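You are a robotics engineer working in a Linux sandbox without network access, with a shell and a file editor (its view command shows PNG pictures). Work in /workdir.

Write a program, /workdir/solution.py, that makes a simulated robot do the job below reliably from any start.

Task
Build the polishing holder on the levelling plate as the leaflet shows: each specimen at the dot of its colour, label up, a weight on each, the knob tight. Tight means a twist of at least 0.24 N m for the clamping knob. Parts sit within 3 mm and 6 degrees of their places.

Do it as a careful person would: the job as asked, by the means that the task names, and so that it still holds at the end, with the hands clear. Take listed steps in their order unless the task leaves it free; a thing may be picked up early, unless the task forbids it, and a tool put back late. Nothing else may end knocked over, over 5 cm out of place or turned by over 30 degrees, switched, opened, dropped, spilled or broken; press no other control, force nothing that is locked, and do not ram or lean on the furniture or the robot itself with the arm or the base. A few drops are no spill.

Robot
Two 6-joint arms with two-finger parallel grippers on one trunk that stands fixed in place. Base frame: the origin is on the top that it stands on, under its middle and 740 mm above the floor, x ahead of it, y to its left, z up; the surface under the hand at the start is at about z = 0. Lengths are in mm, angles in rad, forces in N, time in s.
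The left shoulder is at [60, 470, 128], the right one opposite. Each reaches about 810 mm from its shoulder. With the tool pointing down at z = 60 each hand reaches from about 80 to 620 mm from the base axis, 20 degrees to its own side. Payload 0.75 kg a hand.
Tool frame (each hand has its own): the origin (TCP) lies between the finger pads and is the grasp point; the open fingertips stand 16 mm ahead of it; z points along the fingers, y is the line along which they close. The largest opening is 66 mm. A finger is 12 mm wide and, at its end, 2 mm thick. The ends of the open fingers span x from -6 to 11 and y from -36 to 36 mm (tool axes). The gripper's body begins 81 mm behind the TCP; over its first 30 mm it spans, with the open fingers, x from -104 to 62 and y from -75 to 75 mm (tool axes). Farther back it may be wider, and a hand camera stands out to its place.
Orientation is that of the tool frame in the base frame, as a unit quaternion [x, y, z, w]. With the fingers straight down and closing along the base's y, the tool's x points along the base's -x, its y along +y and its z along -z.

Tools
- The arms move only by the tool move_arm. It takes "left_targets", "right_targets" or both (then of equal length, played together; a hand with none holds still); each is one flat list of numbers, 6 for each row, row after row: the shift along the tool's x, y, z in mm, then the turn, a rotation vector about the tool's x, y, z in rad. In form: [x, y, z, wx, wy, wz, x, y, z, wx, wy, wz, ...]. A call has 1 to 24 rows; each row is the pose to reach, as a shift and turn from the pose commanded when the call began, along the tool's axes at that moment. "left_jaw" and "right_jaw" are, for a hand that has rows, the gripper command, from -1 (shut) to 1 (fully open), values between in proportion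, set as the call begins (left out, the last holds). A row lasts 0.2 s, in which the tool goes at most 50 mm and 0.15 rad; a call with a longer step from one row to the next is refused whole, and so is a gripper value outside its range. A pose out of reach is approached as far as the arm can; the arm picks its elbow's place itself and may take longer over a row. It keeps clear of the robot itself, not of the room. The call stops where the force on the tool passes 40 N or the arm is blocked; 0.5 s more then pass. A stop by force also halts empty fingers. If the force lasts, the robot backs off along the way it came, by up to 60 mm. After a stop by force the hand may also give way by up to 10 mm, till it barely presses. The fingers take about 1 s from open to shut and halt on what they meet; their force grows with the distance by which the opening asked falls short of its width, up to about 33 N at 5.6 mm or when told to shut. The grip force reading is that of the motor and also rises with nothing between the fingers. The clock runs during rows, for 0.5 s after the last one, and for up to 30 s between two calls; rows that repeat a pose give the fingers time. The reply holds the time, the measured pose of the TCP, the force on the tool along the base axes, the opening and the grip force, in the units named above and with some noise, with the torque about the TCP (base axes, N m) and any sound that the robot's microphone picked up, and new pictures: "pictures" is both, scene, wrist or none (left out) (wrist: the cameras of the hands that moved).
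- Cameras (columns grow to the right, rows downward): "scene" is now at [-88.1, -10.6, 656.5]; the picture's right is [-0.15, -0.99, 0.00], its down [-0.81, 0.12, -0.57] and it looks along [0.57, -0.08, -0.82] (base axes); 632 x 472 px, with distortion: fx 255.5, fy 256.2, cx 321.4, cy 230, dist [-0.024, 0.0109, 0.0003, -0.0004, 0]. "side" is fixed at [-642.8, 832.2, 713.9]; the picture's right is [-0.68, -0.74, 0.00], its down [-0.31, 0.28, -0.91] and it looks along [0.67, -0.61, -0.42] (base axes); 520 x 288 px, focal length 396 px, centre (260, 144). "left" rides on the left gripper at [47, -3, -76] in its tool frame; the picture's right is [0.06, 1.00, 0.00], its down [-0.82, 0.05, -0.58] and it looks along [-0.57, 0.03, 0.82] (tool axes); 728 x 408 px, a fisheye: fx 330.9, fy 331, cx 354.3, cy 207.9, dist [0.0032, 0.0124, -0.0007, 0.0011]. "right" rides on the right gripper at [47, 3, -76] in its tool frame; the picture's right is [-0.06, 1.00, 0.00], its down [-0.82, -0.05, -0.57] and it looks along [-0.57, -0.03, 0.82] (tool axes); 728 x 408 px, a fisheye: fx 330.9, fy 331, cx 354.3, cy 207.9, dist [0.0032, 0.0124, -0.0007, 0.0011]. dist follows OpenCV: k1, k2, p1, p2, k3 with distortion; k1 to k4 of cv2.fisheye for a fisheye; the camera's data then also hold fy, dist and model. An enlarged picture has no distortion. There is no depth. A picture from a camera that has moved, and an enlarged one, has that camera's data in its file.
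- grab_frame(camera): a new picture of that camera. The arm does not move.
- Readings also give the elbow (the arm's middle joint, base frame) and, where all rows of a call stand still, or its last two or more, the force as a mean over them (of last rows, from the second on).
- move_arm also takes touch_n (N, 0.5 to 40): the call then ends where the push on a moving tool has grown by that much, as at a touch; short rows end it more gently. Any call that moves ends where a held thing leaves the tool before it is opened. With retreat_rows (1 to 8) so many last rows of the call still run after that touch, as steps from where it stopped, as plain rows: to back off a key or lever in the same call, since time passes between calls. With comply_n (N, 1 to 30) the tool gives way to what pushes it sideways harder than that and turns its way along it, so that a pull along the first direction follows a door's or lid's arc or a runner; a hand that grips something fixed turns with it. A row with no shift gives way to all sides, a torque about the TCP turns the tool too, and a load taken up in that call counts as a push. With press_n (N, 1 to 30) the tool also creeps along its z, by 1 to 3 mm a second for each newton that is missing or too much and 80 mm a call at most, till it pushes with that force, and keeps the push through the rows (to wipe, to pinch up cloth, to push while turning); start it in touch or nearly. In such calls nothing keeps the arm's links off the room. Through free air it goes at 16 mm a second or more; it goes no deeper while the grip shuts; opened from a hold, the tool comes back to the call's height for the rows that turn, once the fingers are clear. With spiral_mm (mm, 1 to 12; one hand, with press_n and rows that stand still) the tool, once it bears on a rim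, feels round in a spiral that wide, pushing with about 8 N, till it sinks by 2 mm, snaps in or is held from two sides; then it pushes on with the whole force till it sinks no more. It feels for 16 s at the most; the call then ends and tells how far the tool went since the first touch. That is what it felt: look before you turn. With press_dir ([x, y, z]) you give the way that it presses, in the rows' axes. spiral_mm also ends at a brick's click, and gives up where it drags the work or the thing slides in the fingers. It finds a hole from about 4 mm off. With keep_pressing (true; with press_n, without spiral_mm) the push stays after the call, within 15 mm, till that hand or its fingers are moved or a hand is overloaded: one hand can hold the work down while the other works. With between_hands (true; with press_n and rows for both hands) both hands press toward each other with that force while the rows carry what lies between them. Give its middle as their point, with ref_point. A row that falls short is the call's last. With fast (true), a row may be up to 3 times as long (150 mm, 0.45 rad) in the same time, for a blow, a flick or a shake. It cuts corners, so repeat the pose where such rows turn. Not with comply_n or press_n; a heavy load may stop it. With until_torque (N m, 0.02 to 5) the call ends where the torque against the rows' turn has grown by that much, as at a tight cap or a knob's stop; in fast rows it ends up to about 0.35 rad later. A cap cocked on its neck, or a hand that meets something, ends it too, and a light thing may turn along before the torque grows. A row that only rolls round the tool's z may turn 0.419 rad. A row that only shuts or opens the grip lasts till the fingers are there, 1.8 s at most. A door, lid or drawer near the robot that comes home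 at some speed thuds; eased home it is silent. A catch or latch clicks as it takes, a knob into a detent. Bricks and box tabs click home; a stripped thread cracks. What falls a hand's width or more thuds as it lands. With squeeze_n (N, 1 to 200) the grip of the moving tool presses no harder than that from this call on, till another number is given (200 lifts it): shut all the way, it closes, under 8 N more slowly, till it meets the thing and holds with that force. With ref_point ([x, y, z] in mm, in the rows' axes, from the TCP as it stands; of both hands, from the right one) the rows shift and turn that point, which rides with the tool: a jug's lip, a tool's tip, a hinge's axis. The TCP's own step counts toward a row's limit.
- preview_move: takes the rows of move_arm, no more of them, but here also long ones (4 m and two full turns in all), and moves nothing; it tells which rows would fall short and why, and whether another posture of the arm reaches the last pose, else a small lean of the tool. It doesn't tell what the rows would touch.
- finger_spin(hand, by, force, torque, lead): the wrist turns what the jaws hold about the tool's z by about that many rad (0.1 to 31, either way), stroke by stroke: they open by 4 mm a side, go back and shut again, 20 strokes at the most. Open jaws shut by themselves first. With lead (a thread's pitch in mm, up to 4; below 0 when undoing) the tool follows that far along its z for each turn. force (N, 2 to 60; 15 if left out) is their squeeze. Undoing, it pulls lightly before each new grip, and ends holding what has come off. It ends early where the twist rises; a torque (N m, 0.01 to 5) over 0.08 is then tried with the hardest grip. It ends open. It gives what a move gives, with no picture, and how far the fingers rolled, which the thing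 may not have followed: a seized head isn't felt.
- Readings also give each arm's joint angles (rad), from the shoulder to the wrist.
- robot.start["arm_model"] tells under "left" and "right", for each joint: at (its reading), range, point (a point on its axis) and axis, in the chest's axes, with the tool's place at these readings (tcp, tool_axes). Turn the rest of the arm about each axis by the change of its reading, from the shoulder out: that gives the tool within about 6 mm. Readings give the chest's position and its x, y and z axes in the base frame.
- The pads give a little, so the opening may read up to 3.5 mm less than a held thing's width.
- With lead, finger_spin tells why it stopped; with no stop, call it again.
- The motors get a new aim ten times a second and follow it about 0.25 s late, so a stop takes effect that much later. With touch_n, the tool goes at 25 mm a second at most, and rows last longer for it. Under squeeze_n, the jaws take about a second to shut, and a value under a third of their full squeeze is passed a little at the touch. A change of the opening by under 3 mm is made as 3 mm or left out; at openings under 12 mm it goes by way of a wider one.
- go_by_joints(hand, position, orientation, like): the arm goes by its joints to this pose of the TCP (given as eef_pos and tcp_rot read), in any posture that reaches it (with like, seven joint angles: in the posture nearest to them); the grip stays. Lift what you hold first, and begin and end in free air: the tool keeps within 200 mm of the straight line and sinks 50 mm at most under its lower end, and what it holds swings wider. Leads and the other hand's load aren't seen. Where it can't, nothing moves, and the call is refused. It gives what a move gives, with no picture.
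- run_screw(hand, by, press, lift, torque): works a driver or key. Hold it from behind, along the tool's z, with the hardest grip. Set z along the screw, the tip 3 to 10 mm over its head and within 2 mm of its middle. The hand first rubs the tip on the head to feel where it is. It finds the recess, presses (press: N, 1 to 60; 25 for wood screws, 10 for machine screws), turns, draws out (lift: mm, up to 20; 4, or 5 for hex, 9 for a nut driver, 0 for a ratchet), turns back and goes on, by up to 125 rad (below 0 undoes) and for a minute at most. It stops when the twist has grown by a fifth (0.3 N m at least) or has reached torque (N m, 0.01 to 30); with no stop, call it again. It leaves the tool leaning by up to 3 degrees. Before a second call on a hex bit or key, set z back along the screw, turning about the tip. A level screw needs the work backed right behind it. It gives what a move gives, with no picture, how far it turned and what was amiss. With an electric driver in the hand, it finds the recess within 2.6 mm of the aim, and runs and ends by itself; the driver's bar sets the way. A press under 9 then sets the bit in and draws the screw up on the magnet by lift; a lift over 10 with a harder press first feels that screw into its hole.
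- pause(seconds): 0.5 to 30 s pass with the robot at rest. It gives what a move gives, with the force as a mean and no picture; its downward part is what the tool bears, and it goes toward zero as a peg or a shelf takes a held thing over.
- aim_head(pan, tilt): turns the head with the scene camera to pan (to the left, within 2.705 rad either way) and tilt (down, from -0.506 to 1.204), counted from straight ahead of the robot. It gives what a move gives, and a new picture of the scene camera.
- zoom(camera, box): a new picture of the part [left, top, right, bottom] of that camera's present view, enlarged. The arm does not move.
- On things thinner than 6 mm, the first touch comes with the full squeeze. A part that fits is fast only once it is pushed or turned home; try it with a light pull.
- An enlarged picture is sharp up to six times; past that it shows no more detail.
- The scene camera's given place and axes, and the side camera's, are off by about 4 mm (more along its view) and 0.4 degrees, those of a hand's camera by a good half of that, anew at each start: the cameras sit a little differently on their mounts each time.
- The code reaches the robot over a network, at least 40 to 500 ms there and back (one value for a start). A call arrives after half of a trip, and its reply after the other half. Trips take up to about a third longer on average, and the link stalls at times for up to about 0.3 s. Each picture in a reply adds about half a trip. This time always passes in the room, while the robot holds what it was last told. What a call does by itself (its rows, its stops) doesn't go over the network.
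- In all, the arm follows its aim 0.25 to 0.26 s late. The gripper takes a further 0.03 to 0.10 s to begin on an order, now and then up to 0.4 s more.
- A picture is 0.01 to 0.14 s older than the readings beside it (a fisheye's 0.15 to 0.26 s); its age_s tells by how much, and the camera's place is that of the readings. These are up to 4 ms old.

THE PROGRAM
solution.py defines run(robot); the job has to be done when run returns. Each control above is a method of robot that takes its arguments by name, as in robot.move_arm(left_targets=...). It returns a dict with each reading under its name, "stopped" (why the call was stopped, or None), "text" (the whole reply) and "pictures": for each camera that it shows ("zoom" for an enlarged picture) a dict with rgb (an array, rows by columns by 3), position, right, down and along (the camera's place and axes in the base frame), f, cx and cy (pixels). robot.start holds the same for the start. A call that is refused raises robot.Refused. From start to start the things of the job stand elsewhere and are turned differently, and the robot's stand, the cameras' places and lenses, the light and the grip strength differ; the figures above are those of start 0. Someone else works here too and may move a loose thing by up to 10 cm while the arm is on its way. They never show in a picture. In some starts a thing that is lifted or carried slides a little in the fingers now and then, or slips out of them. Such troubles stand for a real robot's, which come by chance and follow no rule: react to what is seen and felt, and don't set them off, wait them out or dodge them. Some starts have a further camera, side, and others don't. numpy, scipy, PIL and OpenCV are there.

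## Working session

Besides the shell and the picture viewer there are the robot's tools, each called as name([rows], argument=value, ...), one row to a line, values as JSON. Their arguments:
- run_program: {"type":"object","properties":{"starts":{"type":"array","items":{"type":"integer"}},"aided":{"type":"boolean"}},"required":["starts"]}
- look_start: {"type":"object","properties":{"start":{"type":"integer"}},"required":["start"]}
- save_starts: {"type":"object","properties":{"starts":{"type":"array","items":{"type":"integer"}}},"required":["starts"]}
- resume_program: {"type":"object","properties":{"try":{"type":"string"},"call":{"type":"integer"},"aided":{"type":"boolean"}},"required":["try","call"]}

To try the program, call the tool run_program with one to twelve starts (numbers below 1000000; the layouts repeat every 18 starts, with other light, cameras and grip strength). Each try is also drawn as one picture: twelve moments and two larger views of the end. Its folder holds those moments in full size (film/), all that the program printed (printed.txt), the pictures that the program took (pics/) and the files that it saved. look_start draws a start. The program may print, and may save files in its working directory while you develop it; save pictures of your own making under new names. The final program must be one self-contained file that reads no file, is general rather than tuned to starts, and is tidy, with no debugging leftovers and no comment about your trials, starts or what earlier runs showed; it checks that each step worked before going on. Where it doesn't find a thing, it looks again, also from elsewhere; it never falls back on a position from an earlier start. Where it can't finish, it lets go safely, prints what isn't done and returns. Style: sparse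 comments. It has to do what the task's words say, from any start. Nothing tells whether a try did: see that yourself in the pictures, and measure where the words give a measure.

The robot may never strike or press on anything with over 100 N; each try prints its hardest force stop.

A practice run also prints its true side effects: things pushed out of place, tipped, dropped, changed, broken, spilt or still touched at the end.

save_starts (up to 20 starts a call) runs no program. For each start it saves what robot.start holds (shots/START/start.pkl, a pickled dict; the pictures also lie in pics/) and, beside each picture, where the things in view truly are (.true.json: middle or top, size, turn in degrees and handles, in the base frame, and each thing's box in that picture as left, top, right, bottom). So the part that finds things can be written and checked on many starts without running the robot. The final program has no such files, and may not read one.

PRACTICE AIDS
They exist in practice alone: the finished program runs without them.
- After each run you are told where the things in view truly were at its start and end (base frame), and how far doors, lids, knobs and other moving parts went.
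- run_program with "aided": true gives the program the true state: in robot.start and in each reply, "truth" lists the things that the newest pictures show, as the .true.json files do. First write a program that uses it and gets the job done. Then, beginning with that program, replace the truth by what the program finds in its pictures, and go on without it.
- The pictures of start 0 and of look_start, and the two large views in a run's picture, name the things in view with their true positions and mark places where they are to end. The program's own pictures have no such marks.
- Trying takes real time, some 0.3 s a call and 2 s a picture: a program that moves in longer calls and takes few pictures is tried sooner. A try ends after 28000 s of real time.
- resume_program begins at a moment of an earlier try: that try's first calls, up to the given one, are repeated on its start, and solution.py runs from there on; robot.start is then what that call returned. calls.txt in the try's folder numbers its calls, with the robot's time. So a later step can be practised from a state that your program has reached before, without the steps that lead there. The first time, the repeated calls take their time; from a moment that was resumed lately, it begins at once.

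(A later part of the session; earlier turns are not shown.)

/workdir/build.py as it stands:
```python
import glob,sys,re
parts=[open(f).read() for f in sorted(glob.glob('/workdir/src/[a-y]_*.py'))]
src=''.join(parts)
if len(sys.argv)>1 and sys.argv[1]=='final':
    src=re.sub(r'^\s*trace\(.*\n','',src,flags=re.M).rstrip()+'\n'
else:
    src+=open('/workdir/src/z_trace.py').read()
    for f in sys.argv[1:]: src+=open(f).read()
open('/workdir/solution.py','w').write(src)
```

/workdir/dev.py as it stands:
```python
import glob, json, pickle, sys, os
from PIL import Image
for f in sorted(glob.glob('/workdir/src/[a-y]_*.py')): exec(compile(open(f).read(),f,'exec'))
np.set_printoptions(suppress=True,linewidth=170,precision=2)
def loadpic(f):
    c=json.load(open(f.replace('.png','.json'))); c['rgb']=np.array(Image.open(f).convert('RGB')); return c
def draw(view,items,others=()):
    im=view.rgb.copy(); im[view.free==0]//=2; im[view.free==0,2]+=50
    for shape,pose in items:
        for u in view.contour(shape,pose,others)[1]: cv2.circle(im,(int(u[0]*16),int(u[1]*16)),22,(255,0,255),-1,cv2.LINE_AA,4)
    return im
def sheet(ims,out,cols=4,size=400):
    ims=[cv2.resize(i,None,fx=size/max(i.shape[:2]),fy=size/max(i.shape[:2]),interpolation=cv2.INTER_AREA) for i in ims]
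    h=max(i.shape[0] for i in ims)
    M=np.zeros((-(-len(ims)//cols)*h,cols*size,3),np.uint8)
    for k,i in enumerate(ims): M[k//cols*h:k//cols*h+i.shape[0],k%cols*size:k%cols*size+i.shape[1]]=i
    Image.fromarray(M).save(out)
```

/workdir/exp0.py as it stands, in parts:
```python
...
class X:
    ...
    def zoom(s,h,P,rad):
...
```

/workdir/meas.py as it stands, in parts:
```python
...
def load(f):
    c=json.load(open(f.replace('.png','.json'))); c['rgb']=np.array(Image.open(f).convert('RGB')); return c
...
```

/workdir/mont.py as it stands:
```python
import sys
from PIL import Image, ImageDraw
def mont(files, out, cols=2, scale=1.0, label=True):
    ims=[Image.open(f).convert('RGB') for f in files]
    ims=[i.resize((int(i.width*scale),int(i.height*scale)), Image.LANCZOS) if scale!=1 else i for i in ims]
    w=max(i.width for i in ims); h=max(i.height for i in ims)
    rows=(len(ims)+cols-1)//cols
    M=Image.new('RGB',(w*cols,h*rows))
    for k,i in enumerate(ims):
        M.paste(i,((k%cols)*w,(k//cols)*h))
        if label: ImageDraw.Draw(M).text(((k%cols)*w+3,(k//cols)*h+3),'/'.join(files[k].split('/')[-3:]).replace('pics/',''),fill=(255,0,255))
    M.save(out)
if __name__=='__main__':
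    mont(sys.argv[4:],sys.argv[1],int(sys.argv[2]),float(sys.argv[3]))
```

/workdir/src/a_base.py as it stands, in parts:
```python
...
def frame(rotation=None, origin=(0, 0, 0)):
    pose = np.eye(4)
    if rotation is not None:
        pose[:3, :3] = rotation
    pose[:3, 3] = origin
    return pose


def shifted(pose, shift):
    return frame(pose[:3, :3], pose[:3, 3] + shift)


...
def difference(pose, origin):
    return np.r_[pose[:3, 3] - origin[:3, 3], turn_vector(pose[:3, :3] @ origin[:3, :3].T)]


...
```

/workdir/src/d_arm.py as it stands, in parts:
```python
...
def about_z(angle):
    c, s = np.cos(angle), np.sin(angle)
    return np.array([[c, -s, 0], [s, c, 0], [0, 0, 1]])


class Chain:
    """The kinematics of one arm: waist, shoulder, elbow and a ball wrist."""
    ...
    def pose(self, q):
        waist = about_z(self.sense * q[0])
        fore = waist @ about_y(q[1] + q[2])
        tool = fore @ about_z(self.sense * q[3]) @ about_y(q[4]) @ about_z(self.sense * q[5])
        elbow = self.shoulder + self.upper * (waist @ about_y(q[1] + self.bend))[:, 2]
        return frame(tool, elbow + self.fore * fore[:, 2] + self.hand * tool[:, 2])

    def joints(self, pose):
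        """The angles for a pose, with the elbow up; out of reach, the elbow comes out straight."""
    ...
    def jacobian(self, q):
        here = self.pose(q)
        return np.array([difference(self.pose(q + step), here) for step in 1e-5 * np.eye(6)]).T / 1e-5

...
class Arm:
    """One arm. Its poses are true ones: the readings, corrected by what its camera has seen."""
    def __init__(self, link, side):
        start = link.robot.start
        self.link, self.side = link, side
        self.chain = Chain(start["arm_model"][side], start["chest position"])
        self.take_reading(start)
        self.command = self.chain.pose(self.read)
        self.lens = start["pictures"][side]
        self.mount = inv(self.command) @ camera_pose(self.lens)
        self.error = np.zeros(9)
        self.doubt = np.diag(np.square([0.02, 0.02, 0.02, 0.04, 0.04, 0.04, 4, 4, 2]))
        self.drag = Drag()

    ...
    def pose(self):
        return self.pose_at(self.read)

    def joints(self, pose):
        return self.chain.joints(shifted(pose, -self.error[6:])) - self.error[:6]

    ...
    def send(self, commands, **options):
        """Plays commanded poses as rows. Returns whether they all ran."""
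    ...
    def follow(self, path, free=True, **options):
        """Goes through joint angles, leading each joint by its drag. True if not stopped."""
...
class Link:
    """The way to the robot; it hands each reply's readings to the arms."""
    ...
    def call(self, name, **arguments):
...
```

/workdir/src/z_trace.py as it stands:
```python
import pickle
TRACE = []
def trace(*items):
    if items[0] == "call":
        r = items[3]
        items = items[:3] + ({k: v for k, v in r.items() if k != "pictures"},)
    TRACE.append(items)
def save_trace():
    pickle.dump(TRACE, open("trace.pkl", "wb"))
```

run_program(starts=[4])

```text
start 4: the program ran to its end; ended at 117 s after 115 calls; force stops 0; side effects: none; picture: runs/010_start4/film.png
truly, at the start (base frame, mm): specimen disc middle [253.0, 195.0, 20.0], turned -90.0 degrees; guide disc middle [462.0, 330.0, 19.0], turned 167.0 degrees; spacer ring middle [268.0, 376.0, 12.0], turned 8.0 degrees; green specimen middle [246.0, -228.0, 20.0], turned -56.0 degrees; load weight middle [320.0, -170.0, 32.0], turned -90.0 degrees; black specimen middle [195.0, -170.0, 20.0], turned -90.0 degrees; load weight middle [320.0, -240.0, 32.0], turned -90.0 degrees; yellow specimen middle [200.0, -357.0, 20.0], turned -163.0 degrees; load weight middle [320.0, -310.0, 32.0], turned -90.0 degrees; red specimen middle [254.0, -384.0, 20.0], turned 94.0 degrees; load weight middle [460.0, -199.0, 31.0], turned -154.0 degrees; blue specimen middle [195.0, -267.0, 20.0], turned -91.0 degrees; load weight middle [452.0, -292.0, 31.0], turned 68.0 degrees; white specimen middle [263.0, -140.0, 20.0], turned 106.0 degrees; load weight middle [466.0, -347.0, 31.0], turned 130.0 degrees; clamping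 knob middle [285.0, 325.0, 17.0], turned -90.0 degrees
truly, at the end (base frame, mm): specimen disc middle [253.0, 195.0, 20.0], turned -90.0 degrees; guide disc middle [462.0, 330.0, 19.0], turned 167.0 degrees; spacer ring middle [268.0, 376.0, 12.0], turned 8.0 degrees; green specimen middle [246.0, -228.0, 20.0], turned -56.0 degrees; load weight middle [320.0, -170.0, 32.0], turned -90.0 degrees; black specimen middle [195.0, -170.0, 20.0], turned -90.0 degrees; load weight middle [320.0, -240.0, 32.0], turned -90.0 degrees; yellow specimen middle [200.0, -357.0, 20.0], turned -163.0 degrees; load weight middle [320.0, -310.0, 32.0], turned -90.0 degrees; red specimen middle [254.0, -384.0, 20.0], turned 94.0 degrees; load weight middle [460.0, -199.0, 31.0], turned -154.0 degrees; blue specimen middle [195.0, -267.0, 20.0], turned -91.0 degrees; load weight middle [452.0, -292.0, 31.0], turned 68.0 degrees; white specimen middle [263.0, -140.0, 20.0], turned 106.0 degrees; load weight middle [466.0, -347.0, 31.0], turned 130.0 degrees; clamping knob middle [285.0, 325.0, 17.0], turned -90.0 degrees
True True True
```

```bash
cd /workdir && cat > an1.py <<'EOF'
from dev import *
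T=[t for t in pickle.load(open('runs/010_start4/trace.pkl','rb')) if t[0]=='note']
I=lambda a:' '.join('%3d'%x for x in np.round(a*1e3))
L=[b[1]+' mv '+I((b[2]-a[2])[[0,1,2,4]])+' c-r '+I((b[3]-b[2])[[0,1,2,4]]) for a,b in zip(T,T[1:])]
n=(len(L)+2)//3
for i in range(n): print(' | '.join(L[i::n]))
EOF
python3 an1.py
```

```text
j1 mv   0   8  -1   1 c-r  -2   0  -1  -4 | j2 mv   0   0  -1   6 c-r   0  -8   5  -6 | j0 mv   0   0   0   0 c-r   0 -11  19 -14
j1 mv   1   7   1  -1 c-r  -3   2  -1  -3 | j2 mv   0   0   0   0 c-r   0  -8  10  -6 | j0 mv   0   0   0   0 c-r   2 -11  19 -14
j1 mv  -1   6  -1  -1 c-r  -2   4  -1  -2 | j4 mv   0   0   0   0 c-r   0  -8  10  -3 | j0 mv   2   0   0   0 c-r   1 -11  19 -14
j1 mv   0  10  -1  -2 c-r  -2   2   1  -1 | j4 mv   0   0   1   4 c-r  -1  -8   9  -4 | j0 mv   3   0   1   1 c-r   1 -11  18 -15
j1 mv   0   1  -1   7 c-r  -2  -7   2  -8 | j4 mv   0   1  -1   1 c-r  -1  -8  10  -2 | j0 mv   0   0   0   0 c-r   3 -11  18 -15
j1 mv   0   0  -8   6 c-r  -2 -15  10 -13 | j4 mv   0   0   0   0 c-r  -1  -8  10   1 | e1 mv   0   0  43  -4 c-r   3 -12  15 -10
j1 mv   0  -1   0  -5 c-r  -2 -22  10  -9 | j4 mv   0   0   1   6 c-r   0  -8   9  -2 | e1 mv   1   0 -25  -3 c-r   2 -12   1  -8
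j1 mv   0   0   0   0 c-r  -2 -30  10  -9 | j4 mv   0   0   0   3 c-r  -1  -8   9  -8 | e1 mv   2   0  30   0 c-r   0 -12  11  -8
j1 mv   0 -10   2  -3 c-r  -2 -28   8  -6 | j4 mv   0   0   0   0 c-r  -1  -8   9 -11 | e1 mv  -1   0 -39   6 c-r   1 -12   9 -14
j1 mv   0 -13   5  -3 c-r  -2 -23   3  -3 | j4 mv   0   1  -2   0 c-r  -1 -10  11 -14 | s1 mv   0  19  10 -11 c-r   1  10  -1  -4
j1 mv   0  -1  -3   7 c-r  -2 -30   6 -10 | j4 mv   0   0   1 -10 c-r   0  -9  11  -7 | s1 mv   1 -15   8  -3 c-r   0 -16  -9  -1
j1 mv  -1  -8  -1  -4 c-r  -1 -30   7  -6 | j4 mv   0   0   0   0 c-r   0 -10  11 -10 | s1 mv   2  18  -2   2 c-r  -2   6  -7  -3
j1 mv   0  -7   1   0 c-r  -2 -32   6  -7 | j4 mv   0   0   0   0 c-r   0  -9  11 -13 | s1 mv   0  -5   0  -2 c-r  -2 -29  -8  -1
j1 mv   0  -1   2  -4 c-r  -2 -22   4  -2 | j4 mv   1   0  -2  -7 c-r  -1  -9  13  -9 | e2 mv   0  -7  32   0 c-r  -1 -21   1  -1
j1 mv   0   0   1  -3 c-r  -2 -14   4   1 | j4 mv   0   0   0   0 c-r  -1 -10  13 -12 | e2 mv   0  -1 -34   5 c-r  -1 -20  -5  -6
j1 mv   0   0   0   2 c-r  -2  -6   3  -2 | j4 mv   0   0   0   0 c-r  -2 -10  13 -15 | e2 mv  -2   0  28  -2 c-r   1 -20   7  -4
j1 mv   0   2   1   2 c-r  -2   0   2  -3 | j4 mv   1   0   0   0 c-r  -2 -10  13 -12 | e2 mv   0   1 -33   1 c-r   1 -20   0  -5
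j1 mv  -2   9   0   0 c-r   0   0   2  -3 | j4 mv   0   0   0  -3 c-r  -2 -10  13  -5 | s2 mv   0  16   0   0 c-r   1   4   1  -4
j1 mv   0   3   0  -4 c-r   0   5   2   1 | j4 mv   0   0   9  -4 c-r  -2 -10   4   1 | s2 mv   0  -4  -4   3 c-r   1 -33   4  -8
j2 mv   0   7   1   6 c-r  -1  -2   6  -5 | j4 mv   0   0   0   2 c-r  -2 -10   4   2 | s2 mv   0   3   0  -5 c-r   1   4   5  -2
j2 mv   0   1   2   0 c-r  -1  -2   9  -5 | j4 mv   0   0   5   0 c-r  -2  -9  -1   5 | s2 mv   0  -4  -4   5 c-r   1 -32   8  -8
j2 mv   0   0   7   0 c-r   0  -2   7  -5 | j4 mv   0   0  -1  10 c-r  -2 -10   0  -2 | e4 mv   1  -6  40  -6 c-r   0 -26   8  -1
j2 mv   0   0   3  -1 c-r  -1  -2  10  -4 | j0 mv   0   0   0   0 c-r   0 -10   0  -2 | e4 mv   0   0 -33   8 c-r   1 -26   1  -9
j2 mv   0   1   6  -1 c-r  -1  -3   8  -3 | j0 mv   0   0   0   0 c-r   2  -9   0  -1 | e4 mv   0  -1  27  -5 c-r   1 -25  14  -4
j2 mv   0   0   1  -1 c-r  -1  -3   2  -2 | j0 mv   0   0   0   0 c-r   4  -9   0  -2 | e4 mv   1   0 -29   4 c-r   1 -24   3  -8
j2 mv   0   3 -10   8 c-r  -1  -5   7  -9 | j0 mv   4   0  -1  -1 c-r   2  -9   1  -1 | s4 mv   0  14  -5  -2 c-r   0   1   8  -6
j2 mv   0   1  -2  -2 c-r   0  -6   4  -7 | j0 mv   2   0  -7  10 c-r   1  -9   8 -11 | s4 mv   0  -6   1   0 c-r   0 -33   8  -6
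j2 mv   0   1  -3   1 c-r  -1  -6   2  -7 | j0 mv   0   1  -8   5 c-r  -1 -10  17 -16 | s4 mv   0  12  -2   4 c-r   0  -5   9 -10
j2 mv   0   0  -8   1 c-r   0  -7   5  -9 | j0 mv   0   0  -2   0 c-r  -3 -10  19 -16 | s4 mv   0 -14   0  -3 c-r   0 -31   9  -7
j2 mv   0   0  -3  -2 c-r   0  -7   3  -6 | j0 mv   0   0   0   0 c-r  -5 -10  19 -16 | e8 mv   0 -11  54 -14 c-r   0 -21  -5   7
j2 mv   0   0  -4   0 c-r   0  -7   2  -6 | j0 mv  -3   0   0   0 c-r  -4 -10  19 -15 | e8 mv   0   0 -50  16 c-r   0 -20   5 -10
j2 mv   0   0  -8   3 c-r   0  -7   5 -10 | j0 mv  -1   0   1  -1 c-r  -5 -11  18 -14 | e8 mv   0  -1  38  -7 c-r   0 -20   7  -3
j2 mv   0   1 -15   4 c-r   0  -8  15 -13 | j0 mv  -4   0   4  -3 c-r  -3 -11  14 -11 | e8 mv   0  -1 -25   3 c-r   0 -19  -8  -5
j2 mv   0   0   0   0 c-r   0  -9  20 -13 | j0 mv   0   0   0   0 c-r  -5 -11  13 -12 | s8 mv   0  14  -8  -6 c-r   0   7   0   0
j2 mv   0   0   6  -3 c-r  -1  -9  19 -10 | j0 mv  -3   0   0   0 c-r  -4 -10  14 -11 | s8 mv   0   0 -10  11 c-r   0 -32  10 -10
j2 mv   0   0  10  -1 c-r   0  -9  14  -9 | j0 mv  -1   1  -3   3 c-r  -5 -11  17 -14 | s8 mv   2   9   2  -4 c-r  -1  -1   8  -6
j2 mv   0  -1  20  -9 c-r   0  -8  -1   0 | j0 mv  -1   0  -2   0 c-r  -2 -11  18 -14 | s8 mv   0 -16   3  -3 c-r  -1 -25   5  -3
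```

```bash
cd /workdir && cat > an1.py <<'EOF'
from dev import *
import matplotlib; matplotlib.use('Agg'); import matplotlib.pyplot as plt
st=pickle.load(open('shots/4/start.pkl','rb'))
ch=Chain(st['arm_model']['right'],st['chest position'])
A=pickle.load(open('runs/010_start4/trace.pkl','rb'))
R=[]
for a,b in zip(A,A[1:]):
    if b[0]=='note':
        r=a[3]; J=ch.jacobian(b[2]); tau=J[:3].T@np.array(r['right_wrist_force'])/1e3+J[3:].T@np.array(r['right_torque'])
        R.append((r['clock'],b[2],b[3],tau,difference(ch.pose(b[2]),ch.pose(b[3]))))
t=np.array([r[0] for r in R]); rd,cm,tau,E=(np.array([r[k] for r in R]) for k in (1,2,3,4))
f,ax=plt.subplots(4,1,figsize=(13,9))
for a,j in zip(ax,(1,2,4)):
    a.plot(t,(cm[:,j]-cm[0,j])*1e3,'k.-',label='cmd'); a.plot(t,(rd[:,j]-cm[0,j])*1e3,'b.-',label='read'); a.plot(t,(cm-rd)[:,j]*1e3,'g-',label='c-r')
    b=a.twinx(); b.plot(t,tau[:,j],'r.-'); a.grid(); a.legend(loc='upper left')
ax[3].plot(t,E[:,:3],'.-'); ax[3].grid()
plt.tight_layout(); plt.savefig('v/a.png',dpi=90)
print(A[-2][3]['text'])
EOF
python3 an1.py
```

```text
Traceback (most recent call last):
  File "/workdir/an1.py", line 2, in <module>
    import matplotlib; matplotlib.use('Agg'); import matplotlib.pyplot as plt
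    ^^^^^^^^^^^^^^^^^
ModuleNotFoundError: No module named 'matplotlib'
```

View /workdir/v/a.png

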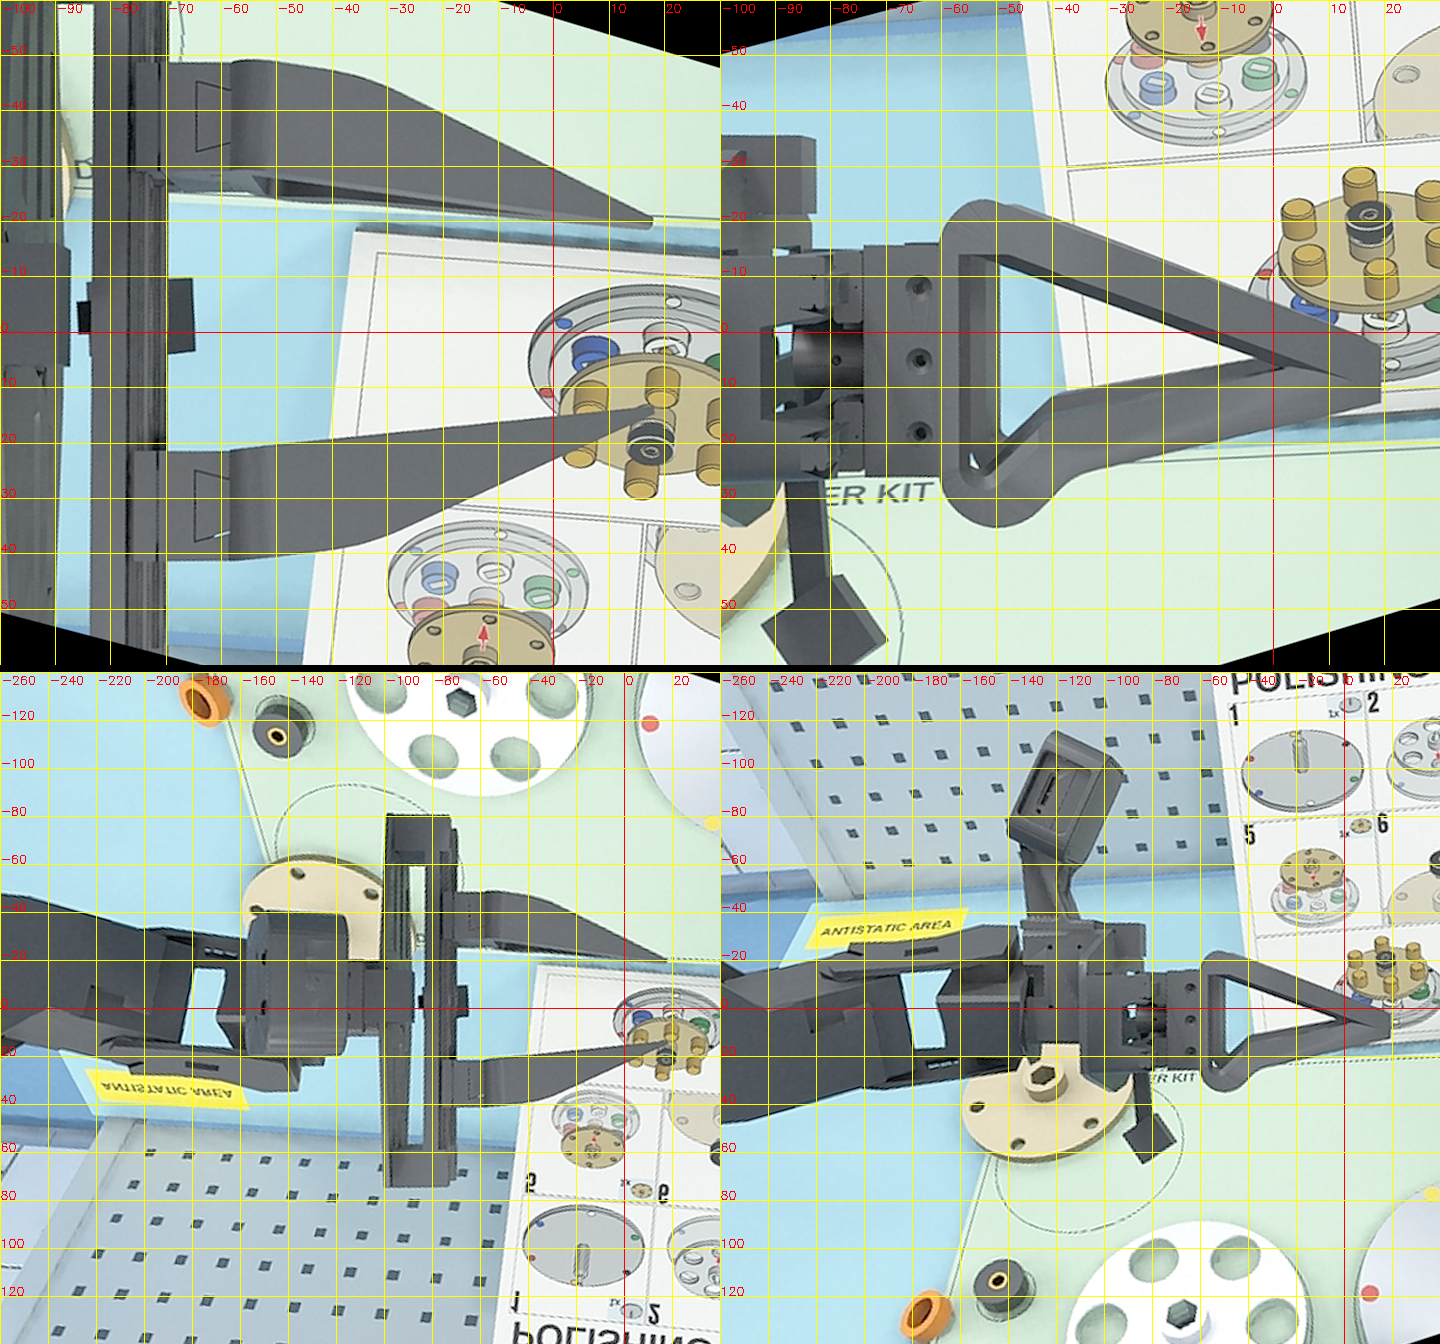

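```bash
cd /workdir && cat > an1.py <<'EOF'
from dev import *
st=pickle.load(open('shots/4/start.pkl','rb'))
ch=Chain(st['arm_model']['right'],st['chest position'])
A=pickle.load(open('runs/010_start4/trace.pkl','rb'))
R=[]
for a,b in zip(A,A[1:]):
    if b[0]=='note':
        r=a[3]; J=ch.jacobian(b[2]); tau=J[:3].T@np.array(r['right_wrist_force'])/1e3+J[3:].T@np.array(r['right_torque'])
        R.append((r['clock'],b[2],b[3],tau,difference(ch.pose(b[2]),ch.pose(b[3]))))
t=np.array([r[0] for r in R]); rd,cm,tau,E=(np.array([r[k] for r in R]) for k in (1,2,3,4))
for j in (0,1,2,4):
    p=np.polyfit((cm-rd)[:,j],tau[:,j],1); print(j,p,np.corrcoef((cm-rd)[:,j],tau[:,j])[0,1])
for i in range(54,72): print(t[i],np.round((cm-rd)[i,[1,2,4]]*1e3),tau[i,[1,2,4]],E[i,:3],np.round(E[i,3:]*1e3))
print(A[-2][3]['text'])
EOF
python3 an1.py
```

```text
0 [-29.84  -0.03] -0.17040312849572342
1 [-16.98   0.02] -0.17133005706043605
2 [-3.73  0.26] -0.013463579593296512
4 [-97.52  -0.54] -0.3579960476186403
55.1 [-10.  13. -12.] [0.23 1.35 1.16] [ 0.43  0.32 -0.96] [-10.  -3.   3.]
55.9 [-10.  13.  -5.] [-1.28 -1.77 -0.85] [ 1.07  1.37 -1.17] [-5. -5.  2.]
56.7 [-10.   4.   1.] [-0.22 -0.51 -0.42] [ 0.61  1.02 -3.89] [-7. -4.  3.]
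57.5 [-10.   4.   2.] [-0.55 -0.72 -0.43] [ 0.75  1.17 -3.8 ] [-6. -5.  3.]
58.3 [-9. -1.  5.] [ 0.26 -0.45 -0.7 ] [ 0.58  0.82 -5.02] [-8. -4.  3.]
59.0 [-10.   0.  -2.] [0.87 1.65 0.96] [ 0.32 -0.23 -4.84] [-13.  -2.   4.]
59.8 [-10.   0.  -2.] [0.58 1.11 0.68] [ 1.35 -0.64 -4.74] [-13.  -2.   2.]
60.6 [-9.  0. -1.] [0.33 0.64 0.38] [ 2.28 -0.94 -4.64] [-12.  -2.   0.]
61.3 [-9.  0. -2.] [ 0.62  0.08 -0.28] [ 3.01 -1.34 -4.54] [-12.  -2.  -3.]
62.1 [-9.  1. -1.] [0.7  1.03 0.51] [ 2.14 -0.64 -4.24] [-11.  -3.  -4.]
62.9 [ -9.   8. -11.] [0.95 2.29 1.54] [ 1.77 -1.04 -2.04] [-13.  -2.  -4.]
63.6 [-10.  17. -16.] [1.45 3.32 2.23] [ 0.84 -0.04  0.06] [-11.  -3.   0.]
64.4 [-10.  19. -16.] [1.24 3.06 2.13] [0.11 0.66 0.46] [-10.  -3.   2.]
65.2 [-10.  19. -16.] [-0.18  0.67  0.8 ] [-0.82  1.16  0.46] [-9. -4.  4.]
66.0 [-10.  19. -15.] [-1.13 -0.92 -0.13] [-0.15  0.96  0.36] [-9. -4.  3.]
66.7 [-11.  18. -14.] [-1.48 -1.78 -0.75] [-0.58  1.26 -0.04] [-9. -3.  4.]
67.5 [-11.  14. -11.] [-0.99 -1.8  -1.04] [ 0.1   0.67 -1.24] [-10.  -3.   2.]
68.2 [-11.  13. -12.] [0.68 1.81 1.23] [-0.83  0.98 -1.34] [-11.  -3.   4.]
clock: 117.0
left_eef_pos: [296.2, 482.5, 296.9]
left_tcp_rot: [0.0, 1.0, -0.009, 0.001]
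left_wrist_force: [0.7, 0.2, 0.3]
left_torque: [0.01, 0.04, 0.0]
left_width: 66.1
left_grip_force: 0.1
left_joint angles: [-0.068, -0.38, 0.0, 1.723, 0.017, 1.799, -0.066]
left_elbow: [3.9, 466.0, 429.1]
right_eef_pos: [261.3, -4.8, 143.1]
right_tcp_rot: [-0.525, 0.851, -0.02, -0.022]
right_wrist_force: [4.9, 13.7, 2.6]
right_torque: [-0.17, 0.13, -0.01]
right_width: 66.1
right_grip_force: 0.0
right_joint angles: [1.166, 0.602, 0.0, 0.967, -0.007, 1.634, 0.059]
right_elbow: [145.9, -268.9, 342.2]
right joints allow a turn about the tool's z of: [2.967, -2.967]
chest position: [0.1, 0.1, 128.1]
chest axes: [[1.0, 0.0, 0.0], [0.0, 1.0, 0.0], [0.0, 0.0, 1.0]]
head pan, tilt: [0.099, 1.009]
```

```bash
cd /workdir && cat > an1.py <<'EOF'
from dev import *
st=pickle.load(open('shots/4/start.pkl','rb'))
ch=Chain(st['arm_model']['right'],st['chest position'])
for d in sorted(glob.glob('runs/008_*')):
    A=pickle.load(open(d+'/trace.pkl','rb'))
    R=[(b[1],a[3]) for a,b in zip(A,A[1:]) if b[0]=='note']
    q=np.array([r['right_joint angles'] for _,r in R]); F=np.array([r['right_wrist_force'] for _,r in R]); P=np.array([r['right_eef_pos'] for _,r in R])
    print(d[-2:],'elbow',np.round((q[:,3]-q[0,3])*1e3).astype(int).tolist())
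    print('   Fy',np.round(F[:,1]).astype(int).tolist())
EOF
python3 an1.py; sed -n 50,75p runs/010_start4/calls.txt | cut -c1-220
```

```text
50 49.0 s move_arm
51 49.7 s move_arm
52 50.5 s move_arm
53 51.3 s move_arm
54 52.0 s move_arm
55 52.8 s move_arm
56 53.6 s move_arm
57 54.3 s move_arm
58 55.1 s move_arm
59 55.9 s move_arm
60 56.7 s move_arm
61 57.5 s move_arm
62 58.3 s move_arm
63 59.0 s move_arm
64 59.8 s move_arm
65 60.6 s move_arm
66 61.3 s move_arm
67 62.1 s move_arm
68 62.9 s move_arm
69 63.6 s move_arm
70 64.4 s move_arm
71 65.2 s move_arm
72 66.0 s move_arm
73 66.7 s move_arm
74 67.5 s move_arm
75 68.2 s move_armTraceback (most recent call last):
  File "/workdir/an1.py", line 7, in <module>
    q=np.array([r['right_joint angles'] for _,r in R]); F=np.array([r['right_wrist_force'] for _,r in R]); P=np.array([r['right_eef_pos'] for _,r in R])
                ~^^^^^^^^^^^^^^^^^^^^^^
IndexError: only integers, slices (`:`), ellipsis (`...`), numpy.newaxis (`None`) and integer or boolean arrays are valid indices
```

```bash
cd /workdir && sed -i "s/R=\[(b\[1\],a\[3\]) for a,b in zip(A,A\[1:\]) if b\[0\]=='note'\]/R=[(b[1],a[3]) for a,b in zip(A,A[1:]) if b[0]=='note' and a[0]=='call']/" an1.py && python3 an1.py
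```

```text
18 elbow [0, 0, -2, -2, -2, -2, -2, -4, -4, -4, -4, 3, 14, 26, 33, 36, 36, 38, 38, 38, 38, 36, 33, 29, 22, 17, 10, 1, 0, -2, -4]
   Fy [-8, -7, -6, -6, -5, -6, -4, -4, -4, -4, -1, 2, 2, 2, 1, 0, 0, -1, -7, -4, -4, -6, -9, -8, -8, -9, -9, -9, -8, -6, -6]
19 elbow [0, 0, -2, -2, -2, -2, -2, -4, -4, -4, -4, 7, 17, 28, 35, 44, 45, 45, 45, 45, 44, 44, 37, 28, 24, 19, 17, 10, 9, 7, 5]
   Fy [-8, -7, -6, -5, -5, -4, -5, -4, -3, -3, 1, 2, 3, 2, 2, 1, 0, -2, -5, -6, -6, -9, -9, -9, -10, -10, -9, -10, -8, -7, -5]
20 elbow [0, 0, -2, -2, -2, -2, -2, -2, -2, -3, -3, 0, 12, 25, 30, 37, 37, 37, 37, 37, 37, 37, 33, 32, 23, 21, 12, 7, 5, 4, 2]
   Fy [-6, -5, -5, -6, -5, -4, -4, -4, -3, -3, 0, 1, 2, 3, 1, 1, 1, -2, 0, -6, -8, -6, -9, -10, -10, -9, -9, -10, -9, -6, -6]
21 elbow [0, 0, -2, -2, -2, -4, -4, -4, -5, -5, -5, 0, 10, 19, 26, 31, 35, 35, 35, 35, 33, 31, 31, 23, 17, 14, 7, 3, 2, 2, 0]
   Fy [-8, -6, -6, -7, -6, -6, -4, -4, -4, -4, -1, 1, 2, 1, 3, 1, 1, -2, -6, -6, -8, -8, -8, -9, -10, -10, -9, -9, -8, -6, -6]
23 elbow [0, 0, 0, -1, -1, -1, -1, -1, -3, -3, -3, -3, 9, 16, 25, 34, 34, 35, 35, 35, 34, 32, 27, 20, 14, 9, 0, 0, -1, -3, -3]
   Fy [-6, -6, -5, -5, -5, -5, -5, -5, -4, -4, -1, 1, 1, 0, 1, 1, -2, -2, -2, -8, -7, -9, -9, -9, -9, -9, -8, -9, -7, -6, -5]
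24 elbow [0, 0, -2, -2, -2, -4, -4, -4, -5, -5, -5, 3, 10, 17, 24, 38, 38, 38, 38, 37, 37, 33, 28, 23, 14, 12, 3, 0, -2, -4, -5]
   Fy [-8, -8, -8, -7, -7, -6, -6, -6, -4, -4, 2, 3, 3, 1, 1, 1, 1, -4, -8, -6, -7, -9, -9, -9, -9, -8, -10, -8, -8, -7, -6]
25 elbow [0, -2, -2, -4, -4, -4, -4, -6, -6, -6, -6, 3, 10, 17, 29, 38, 38, 38, 38, 38, 38, 38, 36, 33, 24, 24, 14, 12, 7, 5, 3]
   Fy [-8, -7, -6, -5, -6, -5, -4, -5, -4, -2, 2, 2, 2, 2, 1, 2, 2, -1, -2, -3, -6, -8, -9, -9, -9, -10, -9, -10, -8, -7, -6]
```

```bash
cd /workdir && cat > e4.py <<'EOF'
DOWN=np.diag([-1.,1,-1])
def run(robot):
    link=Link(robot); rng=np.random.default_rng(3)
    def go(arm,T):
        a,b=arm.read,arm.joints(T); n=int(abs(b-a).max()/.08)+2
        print(arm.follow([a+(b-a)*(.5-.5*np.cos(np.pi*k/n)) for k in range(1,n+1)]),end=' ')
    for arm in link.arms:
        s=-arm.chain.sense
        go(arm,frame(DOWN,(300,480*s,300)))
    arm=link.arms[1]
    for P in ((270,-10,170),(270,40,120),(250,-50,170)):
        go(arm,frame(about_z(1.1)@DOWN,P))
        for k in range(8): link.call('pause',seconds=.5+.1*(k%4)); trace('note','pause')
        for k in range(8): arm.send([arm.command]*(1+k%3)); trace('note','still')
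        for k in range(8): arm.send([shifted(arm.command,[.3,0,0])]*(1+k%3)); trace('note','x')
        q=arm.chain.joints(arm.command)
        for k in range(8): q=q+[.001,0,0,0,0,0]; arm.send([arm.chain.pose(q)]*(1+k%3)); trace('note','j0')
        for k in range(6): link.call('pause',seconds=.5+.1*(k%4)); trace('note','pause')
    save_trace()
EOF
python3 build.py e4.py; cat > an1.py <<'EOF'
from dev import *
A=pickle.load(open(sys.argv[1]+'/trace.pkl','rb'))
R=[(b[1],a[3]) for a,b in zip(A,A[1:]) if b[0]=='note' and a[0]=='call']
for k in range(0,len(R),38):
    r_=R[k:k+38]
    q=np.array([r['right_joint angles'] for _,r in r_]); F=np.array([r['right_wrist_force'] for _,r in r_])
    f=lambda a:' | '.join(' '.join('%d'%x for x in np.round(a[i:i+8])) for i in range(0,38,8))
    for n,j in (('sh',1),('el',3),('pi',5)): print(n,f((q[:,j]-q[0,j])*1e3))
    print('Fy',f(F[:,1]))
EOF
```

```text
(no output)
```

run_program(starts=[4])

```text
start 4: the program ran to its end; ended at 135 s after 119 calls; force stops 0; side effects: none; picture: runs/011_start4/film.png
truly, at the start (base frame, mm): specimen disc middle [253.0, 195.0, 20.0], turned -90.0 degrees; guide disc middle [462.0, 330.0, 19.0], turned 167.0 degrees; spacer ring middle [268.0, 376.0, 12.0], turned 8.0 degrees; green specimen middle [246.0, -228.0, 20.0], turned -56.0 degrees; load weight middle [320.0, -170.0, 32.0], turned -90.0 degrees; black specimen middle [195.0, -170.0, 20.0], turned -90.0 degrees; load weight middle [320.0, -240.0, 32.0], turned -90.0 degrees; yellow specimen middle [200.0, -357.0, 20.0], turned -163.0 degrees; load weight middle [320.0, -310.0, 32.0], turned -90.0 degrees; red specimen middle [254.0, -384.0, 20.0], turned 94.0 degrees; load weight middle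 [460.0, -199.0, 31.0], turned -154.0 degrees; blue specimen middle [195.0, -267.0, 20.0], turned -91.0 degrees; load weight middle [452.0, -292.0, 31.0], turned 68.0 degrees; white specimen middle [263.0, -140.0, 20.0], turned 106.0 degrees; load weight middle [466.0, -347.0, 31.0], turned 130.0 degrees; clamping knob middle [285.0, 325.0, 17.0], turned -90.0 degrees
truly, at the end (base frame, mm): specimen disc middle [253.0, 195.0, 20.0], turned -90.0 degrees; guide disc middle [462.0, 330.0, 19.0], turned 167.0 degrees; spacer ring middle [268.0, 376.0, 12.0], turned 8.0 degrees; green specimen middle [246.0, -228.0, 20.0], turned -56.0 degrees; load weight middle [320.0, -170.0, 32.0], turned -90.0 degrees; black specimen middle [195.0, -170.0, 20.0], turned -90.0 degrees; load weight middle [320.0, -240.0, 32.0], turned -90.0 degrees; yellow specimen middle [200.0, -357.0, 20.0], turned -163.0 degrees; load weight middle [320.0, -310.0, 32.0], turned -90.0 degrees; red specimen middle [254.0, -384.0, 20.0], turned 94.0 degrees; load weight middle [460.0, -199.0, 31.0], turned -154.0 degrees; blue specimen middle [195.0, -267.0, 20.0], turned -91.0 degrees; load weight middle [452.0, -292.0, 31.0], turned 68.0 degrees; white specimen middle [263.0, -140.0, 20.0], turned 106.0 degrees; load weight middle [466.0, -347.0, 31.0], turned 130.0 degrees; clamping knob middle [285.0, 325.0, 17.0], turned -90.0 degrees
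True True True True True
```

```bash
cd /workdir && python3 an1.py runs/011_start4
```

```text
sh 0 0 1 1 1 1 1 3 | 3 3 3 3 3 3 3 3 | 5 5 5 5 5 8 8 10 | 10 10 10 10 10 12 12 12 | 12 12 12 12 12 12
el 0 -2 -2 -3 -3 -3 -3 -5 | -5 -5 -5 -5 -5 -5 -5 -7 | -7 -7 -7 -7 -9 -14 -14 -14 | -14 -14 -16 -16 -16 -17 -17 -17 | -17 -17 -17 -17 -19 -19
pi 0 0 0 0 0 0 -2 -2 | -2 -2 -2 -2 -2 -2 -2 -2 | -2 -2 -2 -2 -2 -2 -2 -2 | -2 -2 -2 0 0 0 0 0 | 0 0 0 0 0 1
Fy -8 -9 -8 -7 -7 -6 -6 -5 | -5 -6 -4 -4 -4 -5 -4 -4 | -4 -8 -8 -5 -5 -11 -7 -7 | -8 -6 -12 -11 -6 -5 -9 -6 | -4 -5 -5 -5 -9 -9
sh 0 0 1 1 1 1 1 3 | 3 3 3 3 3 3 3 5 | 5 5 5 5 5 5 5 5 | 5 7 7 7 7 8 8 8 | 8 8 8 10 10 10
el 0 -2 -2 -4 -4 -6 -6 -7 | -7 -7 -7 -7 -7 -9 -9 -9 | -9 -9 -9 -9 -9 -9 -11 -11 | -11 -11 -16 -18 -18 -18 -18 -18 | -18 -18 -20 -20 -20 -20
pi 0 0 0 0 0 0 0 0 | 0 0 0 0 0 0 0 0 | 0 0 0 0 0 0 0 0 | 0 0 4 4 4 6 6 6 | 6 6 6 6 4 4
Fy -13 -11 -10 -12 -12 -11 -10 -9 | -8 -8 -9 -8 -6 -6 -6 -6 | -4 -5 -4 -4 -4 -3 -10 -9 | -9 -9 -10 -9 -9 -12 -6 -6 | -5 -5 -5 -4 -5 -4
sh 0 0 0 -1 -1 -1 -3 -3 | -3 -3 -5 -5 -5 -5 -5 -5 | -5 -7 -7 -7 -7 -7 -8 -8 | -8 -8 -8 -8 -8 -10 -10 -10 | -10 -10 -10 -10 -12 -12
el 0 0 0 2 2 2 2 2 | 2 2 2 2 2 2 2 2 | 4 4 4 4 4 5 5 5 | 4 4 4 5 7 7 7 7 | 7 7 7 7 7 7
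pi 0 0 0 0 0 0 0 -2 | -2 -2 -2 -2 -2 -2 -2 -2 | -2 -2 -2 -2 -2 -2 -2 -2 | -2 -2 -2 -2 -7 -7 -7 -7 | -7 -7 -7 -7 -7 -7
Fy 9 10 9 8 7 8 7 4 | 4 5 5 4 5 4 4 4 | 8 8 8 7 6 6 3 0 | 1 4 4 7 8 4 5 1 | 1 0 2 1 3 2
```

```bash
cd /workdir && cat > e4.py <<'EOF'
DOWN=np.diag([-1.,1,-1])
def run(robot):
    link=Link(robot); rng=np.random.default_rng(3)
    def go(arm,T):
        a,b=arm.read,arm.joints(T); n=int(abs(b-a).max()/.08)+2
        arm.follow([a+(b-a)*(.5-.5*np.cos(np.pi*k/n)) for k in range(1,n+1)])
    for arm in link.arms:
        s=-arm.chain.sense
        go(arm,frame(DOWN,(300,480*s,300)))
    arm=link.arms[1]
    for i,r in enumerate((430,480,520,550,575)):
      for mode in 'ABC':
        az=1.15; T=frame(about_z(az+rng.uniform(-.7,.7))@DOWN,(60+r*np.cos(az),-470+r*np.sin(az),140))
        go(arm,shifted(T,[30,-60,40])); go(arm,T); T=shifted(T,rng.normal(0,1.5,3)*[1,1,0])
        for k in range(9):
            d=8 if k<2 else 3
            miss=difference(T,arm.pose)
            T=shifted(T,[0,0,-d])
            if mode=='A': arm.follow([arm.joints(T)])
            elif mode=='B': arm.send([shifted(arm.command,[miss[0],miss[1],-d+.5*miss[2]])])
            else: arm.send([shifted(arm.command,np.array([.7*miss[0],.7*miss[1],-d+.3*miss[2]])*f) for f in (.33,.67,1,1)])
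            trace('goal',mode,r,k,T,arm.pose)
    save_trace()
EOF
python3 build.py e4.py; cat > an1.py <<'EOF'
from dev import *
np.set_printoptions(precision=1)
for d in sys.argv[1:]:
  A=[t for t in pickle.load(open(d+'/trace.pkl','rb')) if t[0]=='goal']
  for m in 'ABC':
    for r in sorted({t[2] for t in A}):
        E=np.array([difference(t[5],t[4]) for t in A if t[1]==m and t[2]==r]); L=E[:,:3]@about_z(1.15)
        print(m,r,'rad',L[:,0],'tan',L[:,1],'z',L[2::2,2],'rot %.0f'%(1e3*norm(E[-1,3:])))
EOF
```

```text
(no output)
```

run_program(starts=[4])

```text
start 4: the program ran to its end; ended at 207 s after 167 calls; force stops 0; side effects: none; picture: runs/012_start4/film.png
truly, at the start (base frame, mm): specimen disc middle [253.0, 195.0, 20.0], turned -90.0 degrees; guide disc middle [462.0, 330.0, 19.0], turned 167.0 degrees; spacer ring middle [268.0, 376.0, 12.0], turned 8.0 degrees; green specimen middle [246.0, -228.0, 20.0], turned -56.0 degrees; load weight middle [320.0, -170.0, 32.0], turned -90.0 degrees; black specimen middle [195.0, -170.0, 20.0], turned -90.0 degrees; load weight middle [320.0, -240.0, 32.0], turned -90.0 degrees; yellow specimen middle [200.0, -357.0, 20.0], turned -163.0 degrees; load weight middle [320.0, -310.0, 32.0], turned -90.0 degrees; red specimen middle [254.0, -384.0, 20.0], turned 94.0 degrees; load weight middle [460.0, -199.0, 31.0], turned -154.0 degrees; blue specimen middle [195.0, -267.0, 20.0], turned -91.0 degrees; load weight middle [452.0, -292.0, 31.0], turned 68.0 degrees; white specimen middle [263.0, -140.0, 20.0], turned 106.0 degrees; load weight middle [466.0, -347.0, 31.0], turned 130.0 degrees; clamping knob middle [285.0, 325.0, 17.0], turned -90.0 degrees
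truly, at the end (base frame, mm): specimen disc middle [253.0, 195.0, 20.0], turned -90.0 degrees; guide disc middle [462.0, 330.0, 19.0], turned 167.0 degrees; spacer ring middle [268.0, 376.0, 12.0], turned 8.0 degrees; green specimen middle [246.0, -228.0, 20.0], turned -56.0 degrees; load weight middle [320.0, -170.0, 32.0], turned -90.0 degrees; black specimen middle [195.0, -170.0, 20.0], turned -90.0 degrees; load weight middle [320.0, -240.0, 32.0], turned -90.0 degrees; yellow specimen middle [200.0, -357.0, 20.0], turned -163.0 degrees; load weight middle [320.0, -310.0, 32.0], turned -90.0 degrees; red specimen middle [254.0, -384.0, 20.0], turned 94.0 degrees; load weight middle [460.0, -199.0, 31.0], turned -154.0 degrees; blue specimen middle [195.0, -267.0, 20.0], turned -91.0 degrees; load weight middle [452.0, -292.0, 31.0], turned 68.0 degrees; white specimen middle [263.0, -140.0, 20.0], turned 106.0 degrees; load weight middle [466.0, -347.0, 31.0], turned 130.0 degrees; clamping knob middle [285.0, 325.0, 17.0], turned -90.0 degrees
```

```bash
cd /workdir && python3 an1.py runs/012_start4
```

```text
A 430 rad [-0.2  1.   1.2  0.5 -1.3 -0.2  0.5 -0.1  0.1] tan [-2.1  0.   0.5  0.3  0.2  0.   0.  -0.   0. ] z [ 0.  -0.7 -0.7  0.7] rot 2
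A 480 rad [-0.7  0.7 -0.3 -1.3  1.3  1.6 -0.2 -0.3  1.4] tan [ 0.3  0.4 -0.8 -0.1 -0.1 -0.2 -1.3 -0.3 -0.2] z [ 0.5  1.   0.5 -0.3] rot 8
A 520 rad [-2.8 -0.3 -1.9 -0.2  0.6  0.1  1.   0.8  1. ] tan [-0.7 -0.6 -0.4  0.5  0.4 -0.7 -0.5 -0.2  0.1] z [ 0.1  0.8  1.3 -3.6] rot 7
A 550 rad [-1.  -0.6  0.3 -0.6 -0.   0.   0.   1.4  0.5] tan [ 0.2 -0.7 -0.6 -0.9 -0.9 -0.2 -0.8 -0.  -0. ] z [ 0.3  3.7  1.  -0.9] rot 3
A 575 rad [-3.9 -6.2 -9.3 -8.4 -7.  -4.6 -3.6 -0.1 -0.2] tan [ 3.  -3.9 -0.7  0.4  0.2 -0.7 -0.7 -0.3 -0.3] z [-23.1 -12.6 -10.3  -1. ] rot 10
B 430 rad [ 4.1  0.1  0.1  0.3 -0.2 -0.   0.4 -0.3 -0. ] tan [ 1.4 -0.7 -0.8 -0.7 -0.9  0.4  0.7  0.5  0.7] z [ 1.1  1.4  0.8 -0.3] rot 10
B 480 rad [ 0.6  2.8  0.9 -0.4 -0.   0.1  0.2 -0.6  0.2] tan [-0.2 -0.4 -0.4 -0.2 -0.1 -0.2 -0.3 -0.5 -0.2] z [-0.9  0.9  2.3  0.7] rot 11
B 520 rad [ 2.6  0.9  0.1 -1.1 -0.3  0.7 -1.3 -1.   0. ] tan [ 2.6 -2.  -2.4 -0.3  0.3  0.2  0.3  0.5  0.4] z [-2.7  0.9 -1.   4. ] rot 13
B 550 rad [ 1.4 -1.4 -1.4 -0.9 -0.6  1.2 -0.3 -0.1  1. ] tan [ 2.6 -2.  -2.  -1.  -0.9  0.7  0.8  0.8  0.8] z [-6.   3.3 -2.8  2.3] rot 10
B 575 rad [-4.2 -3.6 -3.  -2.9 -1.5 -0.5  0.7  0.2  1. ] tan [ 1.2  1.2  0.3  0.3  0.3  0.4  0.3 -0.2 -0.4] z [-1.8  1.1 -0.3  7.1] rot 10
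C 430 rad [ 1.6  2.  -0.4 -0.   0.2  1.3  0.6 -0.4  0. ] tan [ 2.4  0.2 -0.  -0.2  0.  -0.  -0.  -0.1 -0.2] z [-0.6  1.   0.1  1.3] rot 12
C 480 rad [ 2.5  1.7  1.2  0.2 -1.  -0.8 -0.1  1.1  1.2] tan [ 0.6  1.7  1.7  0.3  0.3 -0.7 -0.6 -0.6 -0.7] z [-0.4 -2.4  2.8  3.2] rot 14
C 520 rad [ 2.1  2.   1.7  0.3  0.8 -0.  -0.1  0.1  0.1] tan [ 1.4  0.4  0.3  0.1  0.1  0.1  0.1  0.  -1.1] z [ 1.2  0.7 -0.1  0.7] rot 17
C 550 rad [ 0.6 -0.2  0.2  0.7  0.3 -0.6 -0.6  0.2  0.3] tan [ 0.9  0.8  0.7  0.8  0.5 -0.9 -1.  -0.9 -1. ] z [-0.6 -4.1 -2.4 -1.1] rot 9
C 575 rad [-4.5 -4.4 -4.3 -4.3 -4.2 -4.3 -4.3 -2.1 -0.8] tan [-1.3 -1.3 -1.2  0.3  0.4  0.3  0.3  0.3  0.3] z [-7.8 -3.2  1.8 -1.1] rot 33
```

```bash
cd /workdir
python3 - <<'EOF'
import glob,json
for f in sorted(glob.glob('/workdir/runs/004_start4/pics/*zoom.json')):
    c=json.load(open(f)); print(f[-13:-10],c['position'],round(c['f']),end=' | ')
EOF
python3 mont.py v/a.png 6 0.33 $(ls runs/004_start4/pics/*zoom.png)
```

```text
003 [-90.6, 6.9, 653.0] 1459 | 006 [193.3, 7.4, 226.0] 594 | 007 [193.3, 7.4, 226.0] 2311 | 009 [194.0, 9.4, 181.6] 898 | 013 [253.9, -235.1, 178.0] 1274 | 015 [204.5, -226.3, 151.7] 1240 | 019 [350.0, -197.6, 187.3] 1956 | 022 [205.6, 191.3, 205.0] 615 | 025 [206.8, 190.4, 149.0] 1745 | 028 [237.1, 317.8, 151.6] 1839 | 030 [220.0, 370.8, 146.7] 1866 | 033 [401.3, 328.8, 198.7] 692 | 035 [416.1, 326.7, 151.4] 1785 | 
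```

```bash
cd /workdir && P=runs/004_start4/pics; python3 mont.py v/a.png 3 0.6 $P/013_zoom.png $P/015_zoom.png $P/019_zoom.png $P/025_zoom.png $P/028_zoom.png $P/030_zoom.png
```

```text
(no output)
```

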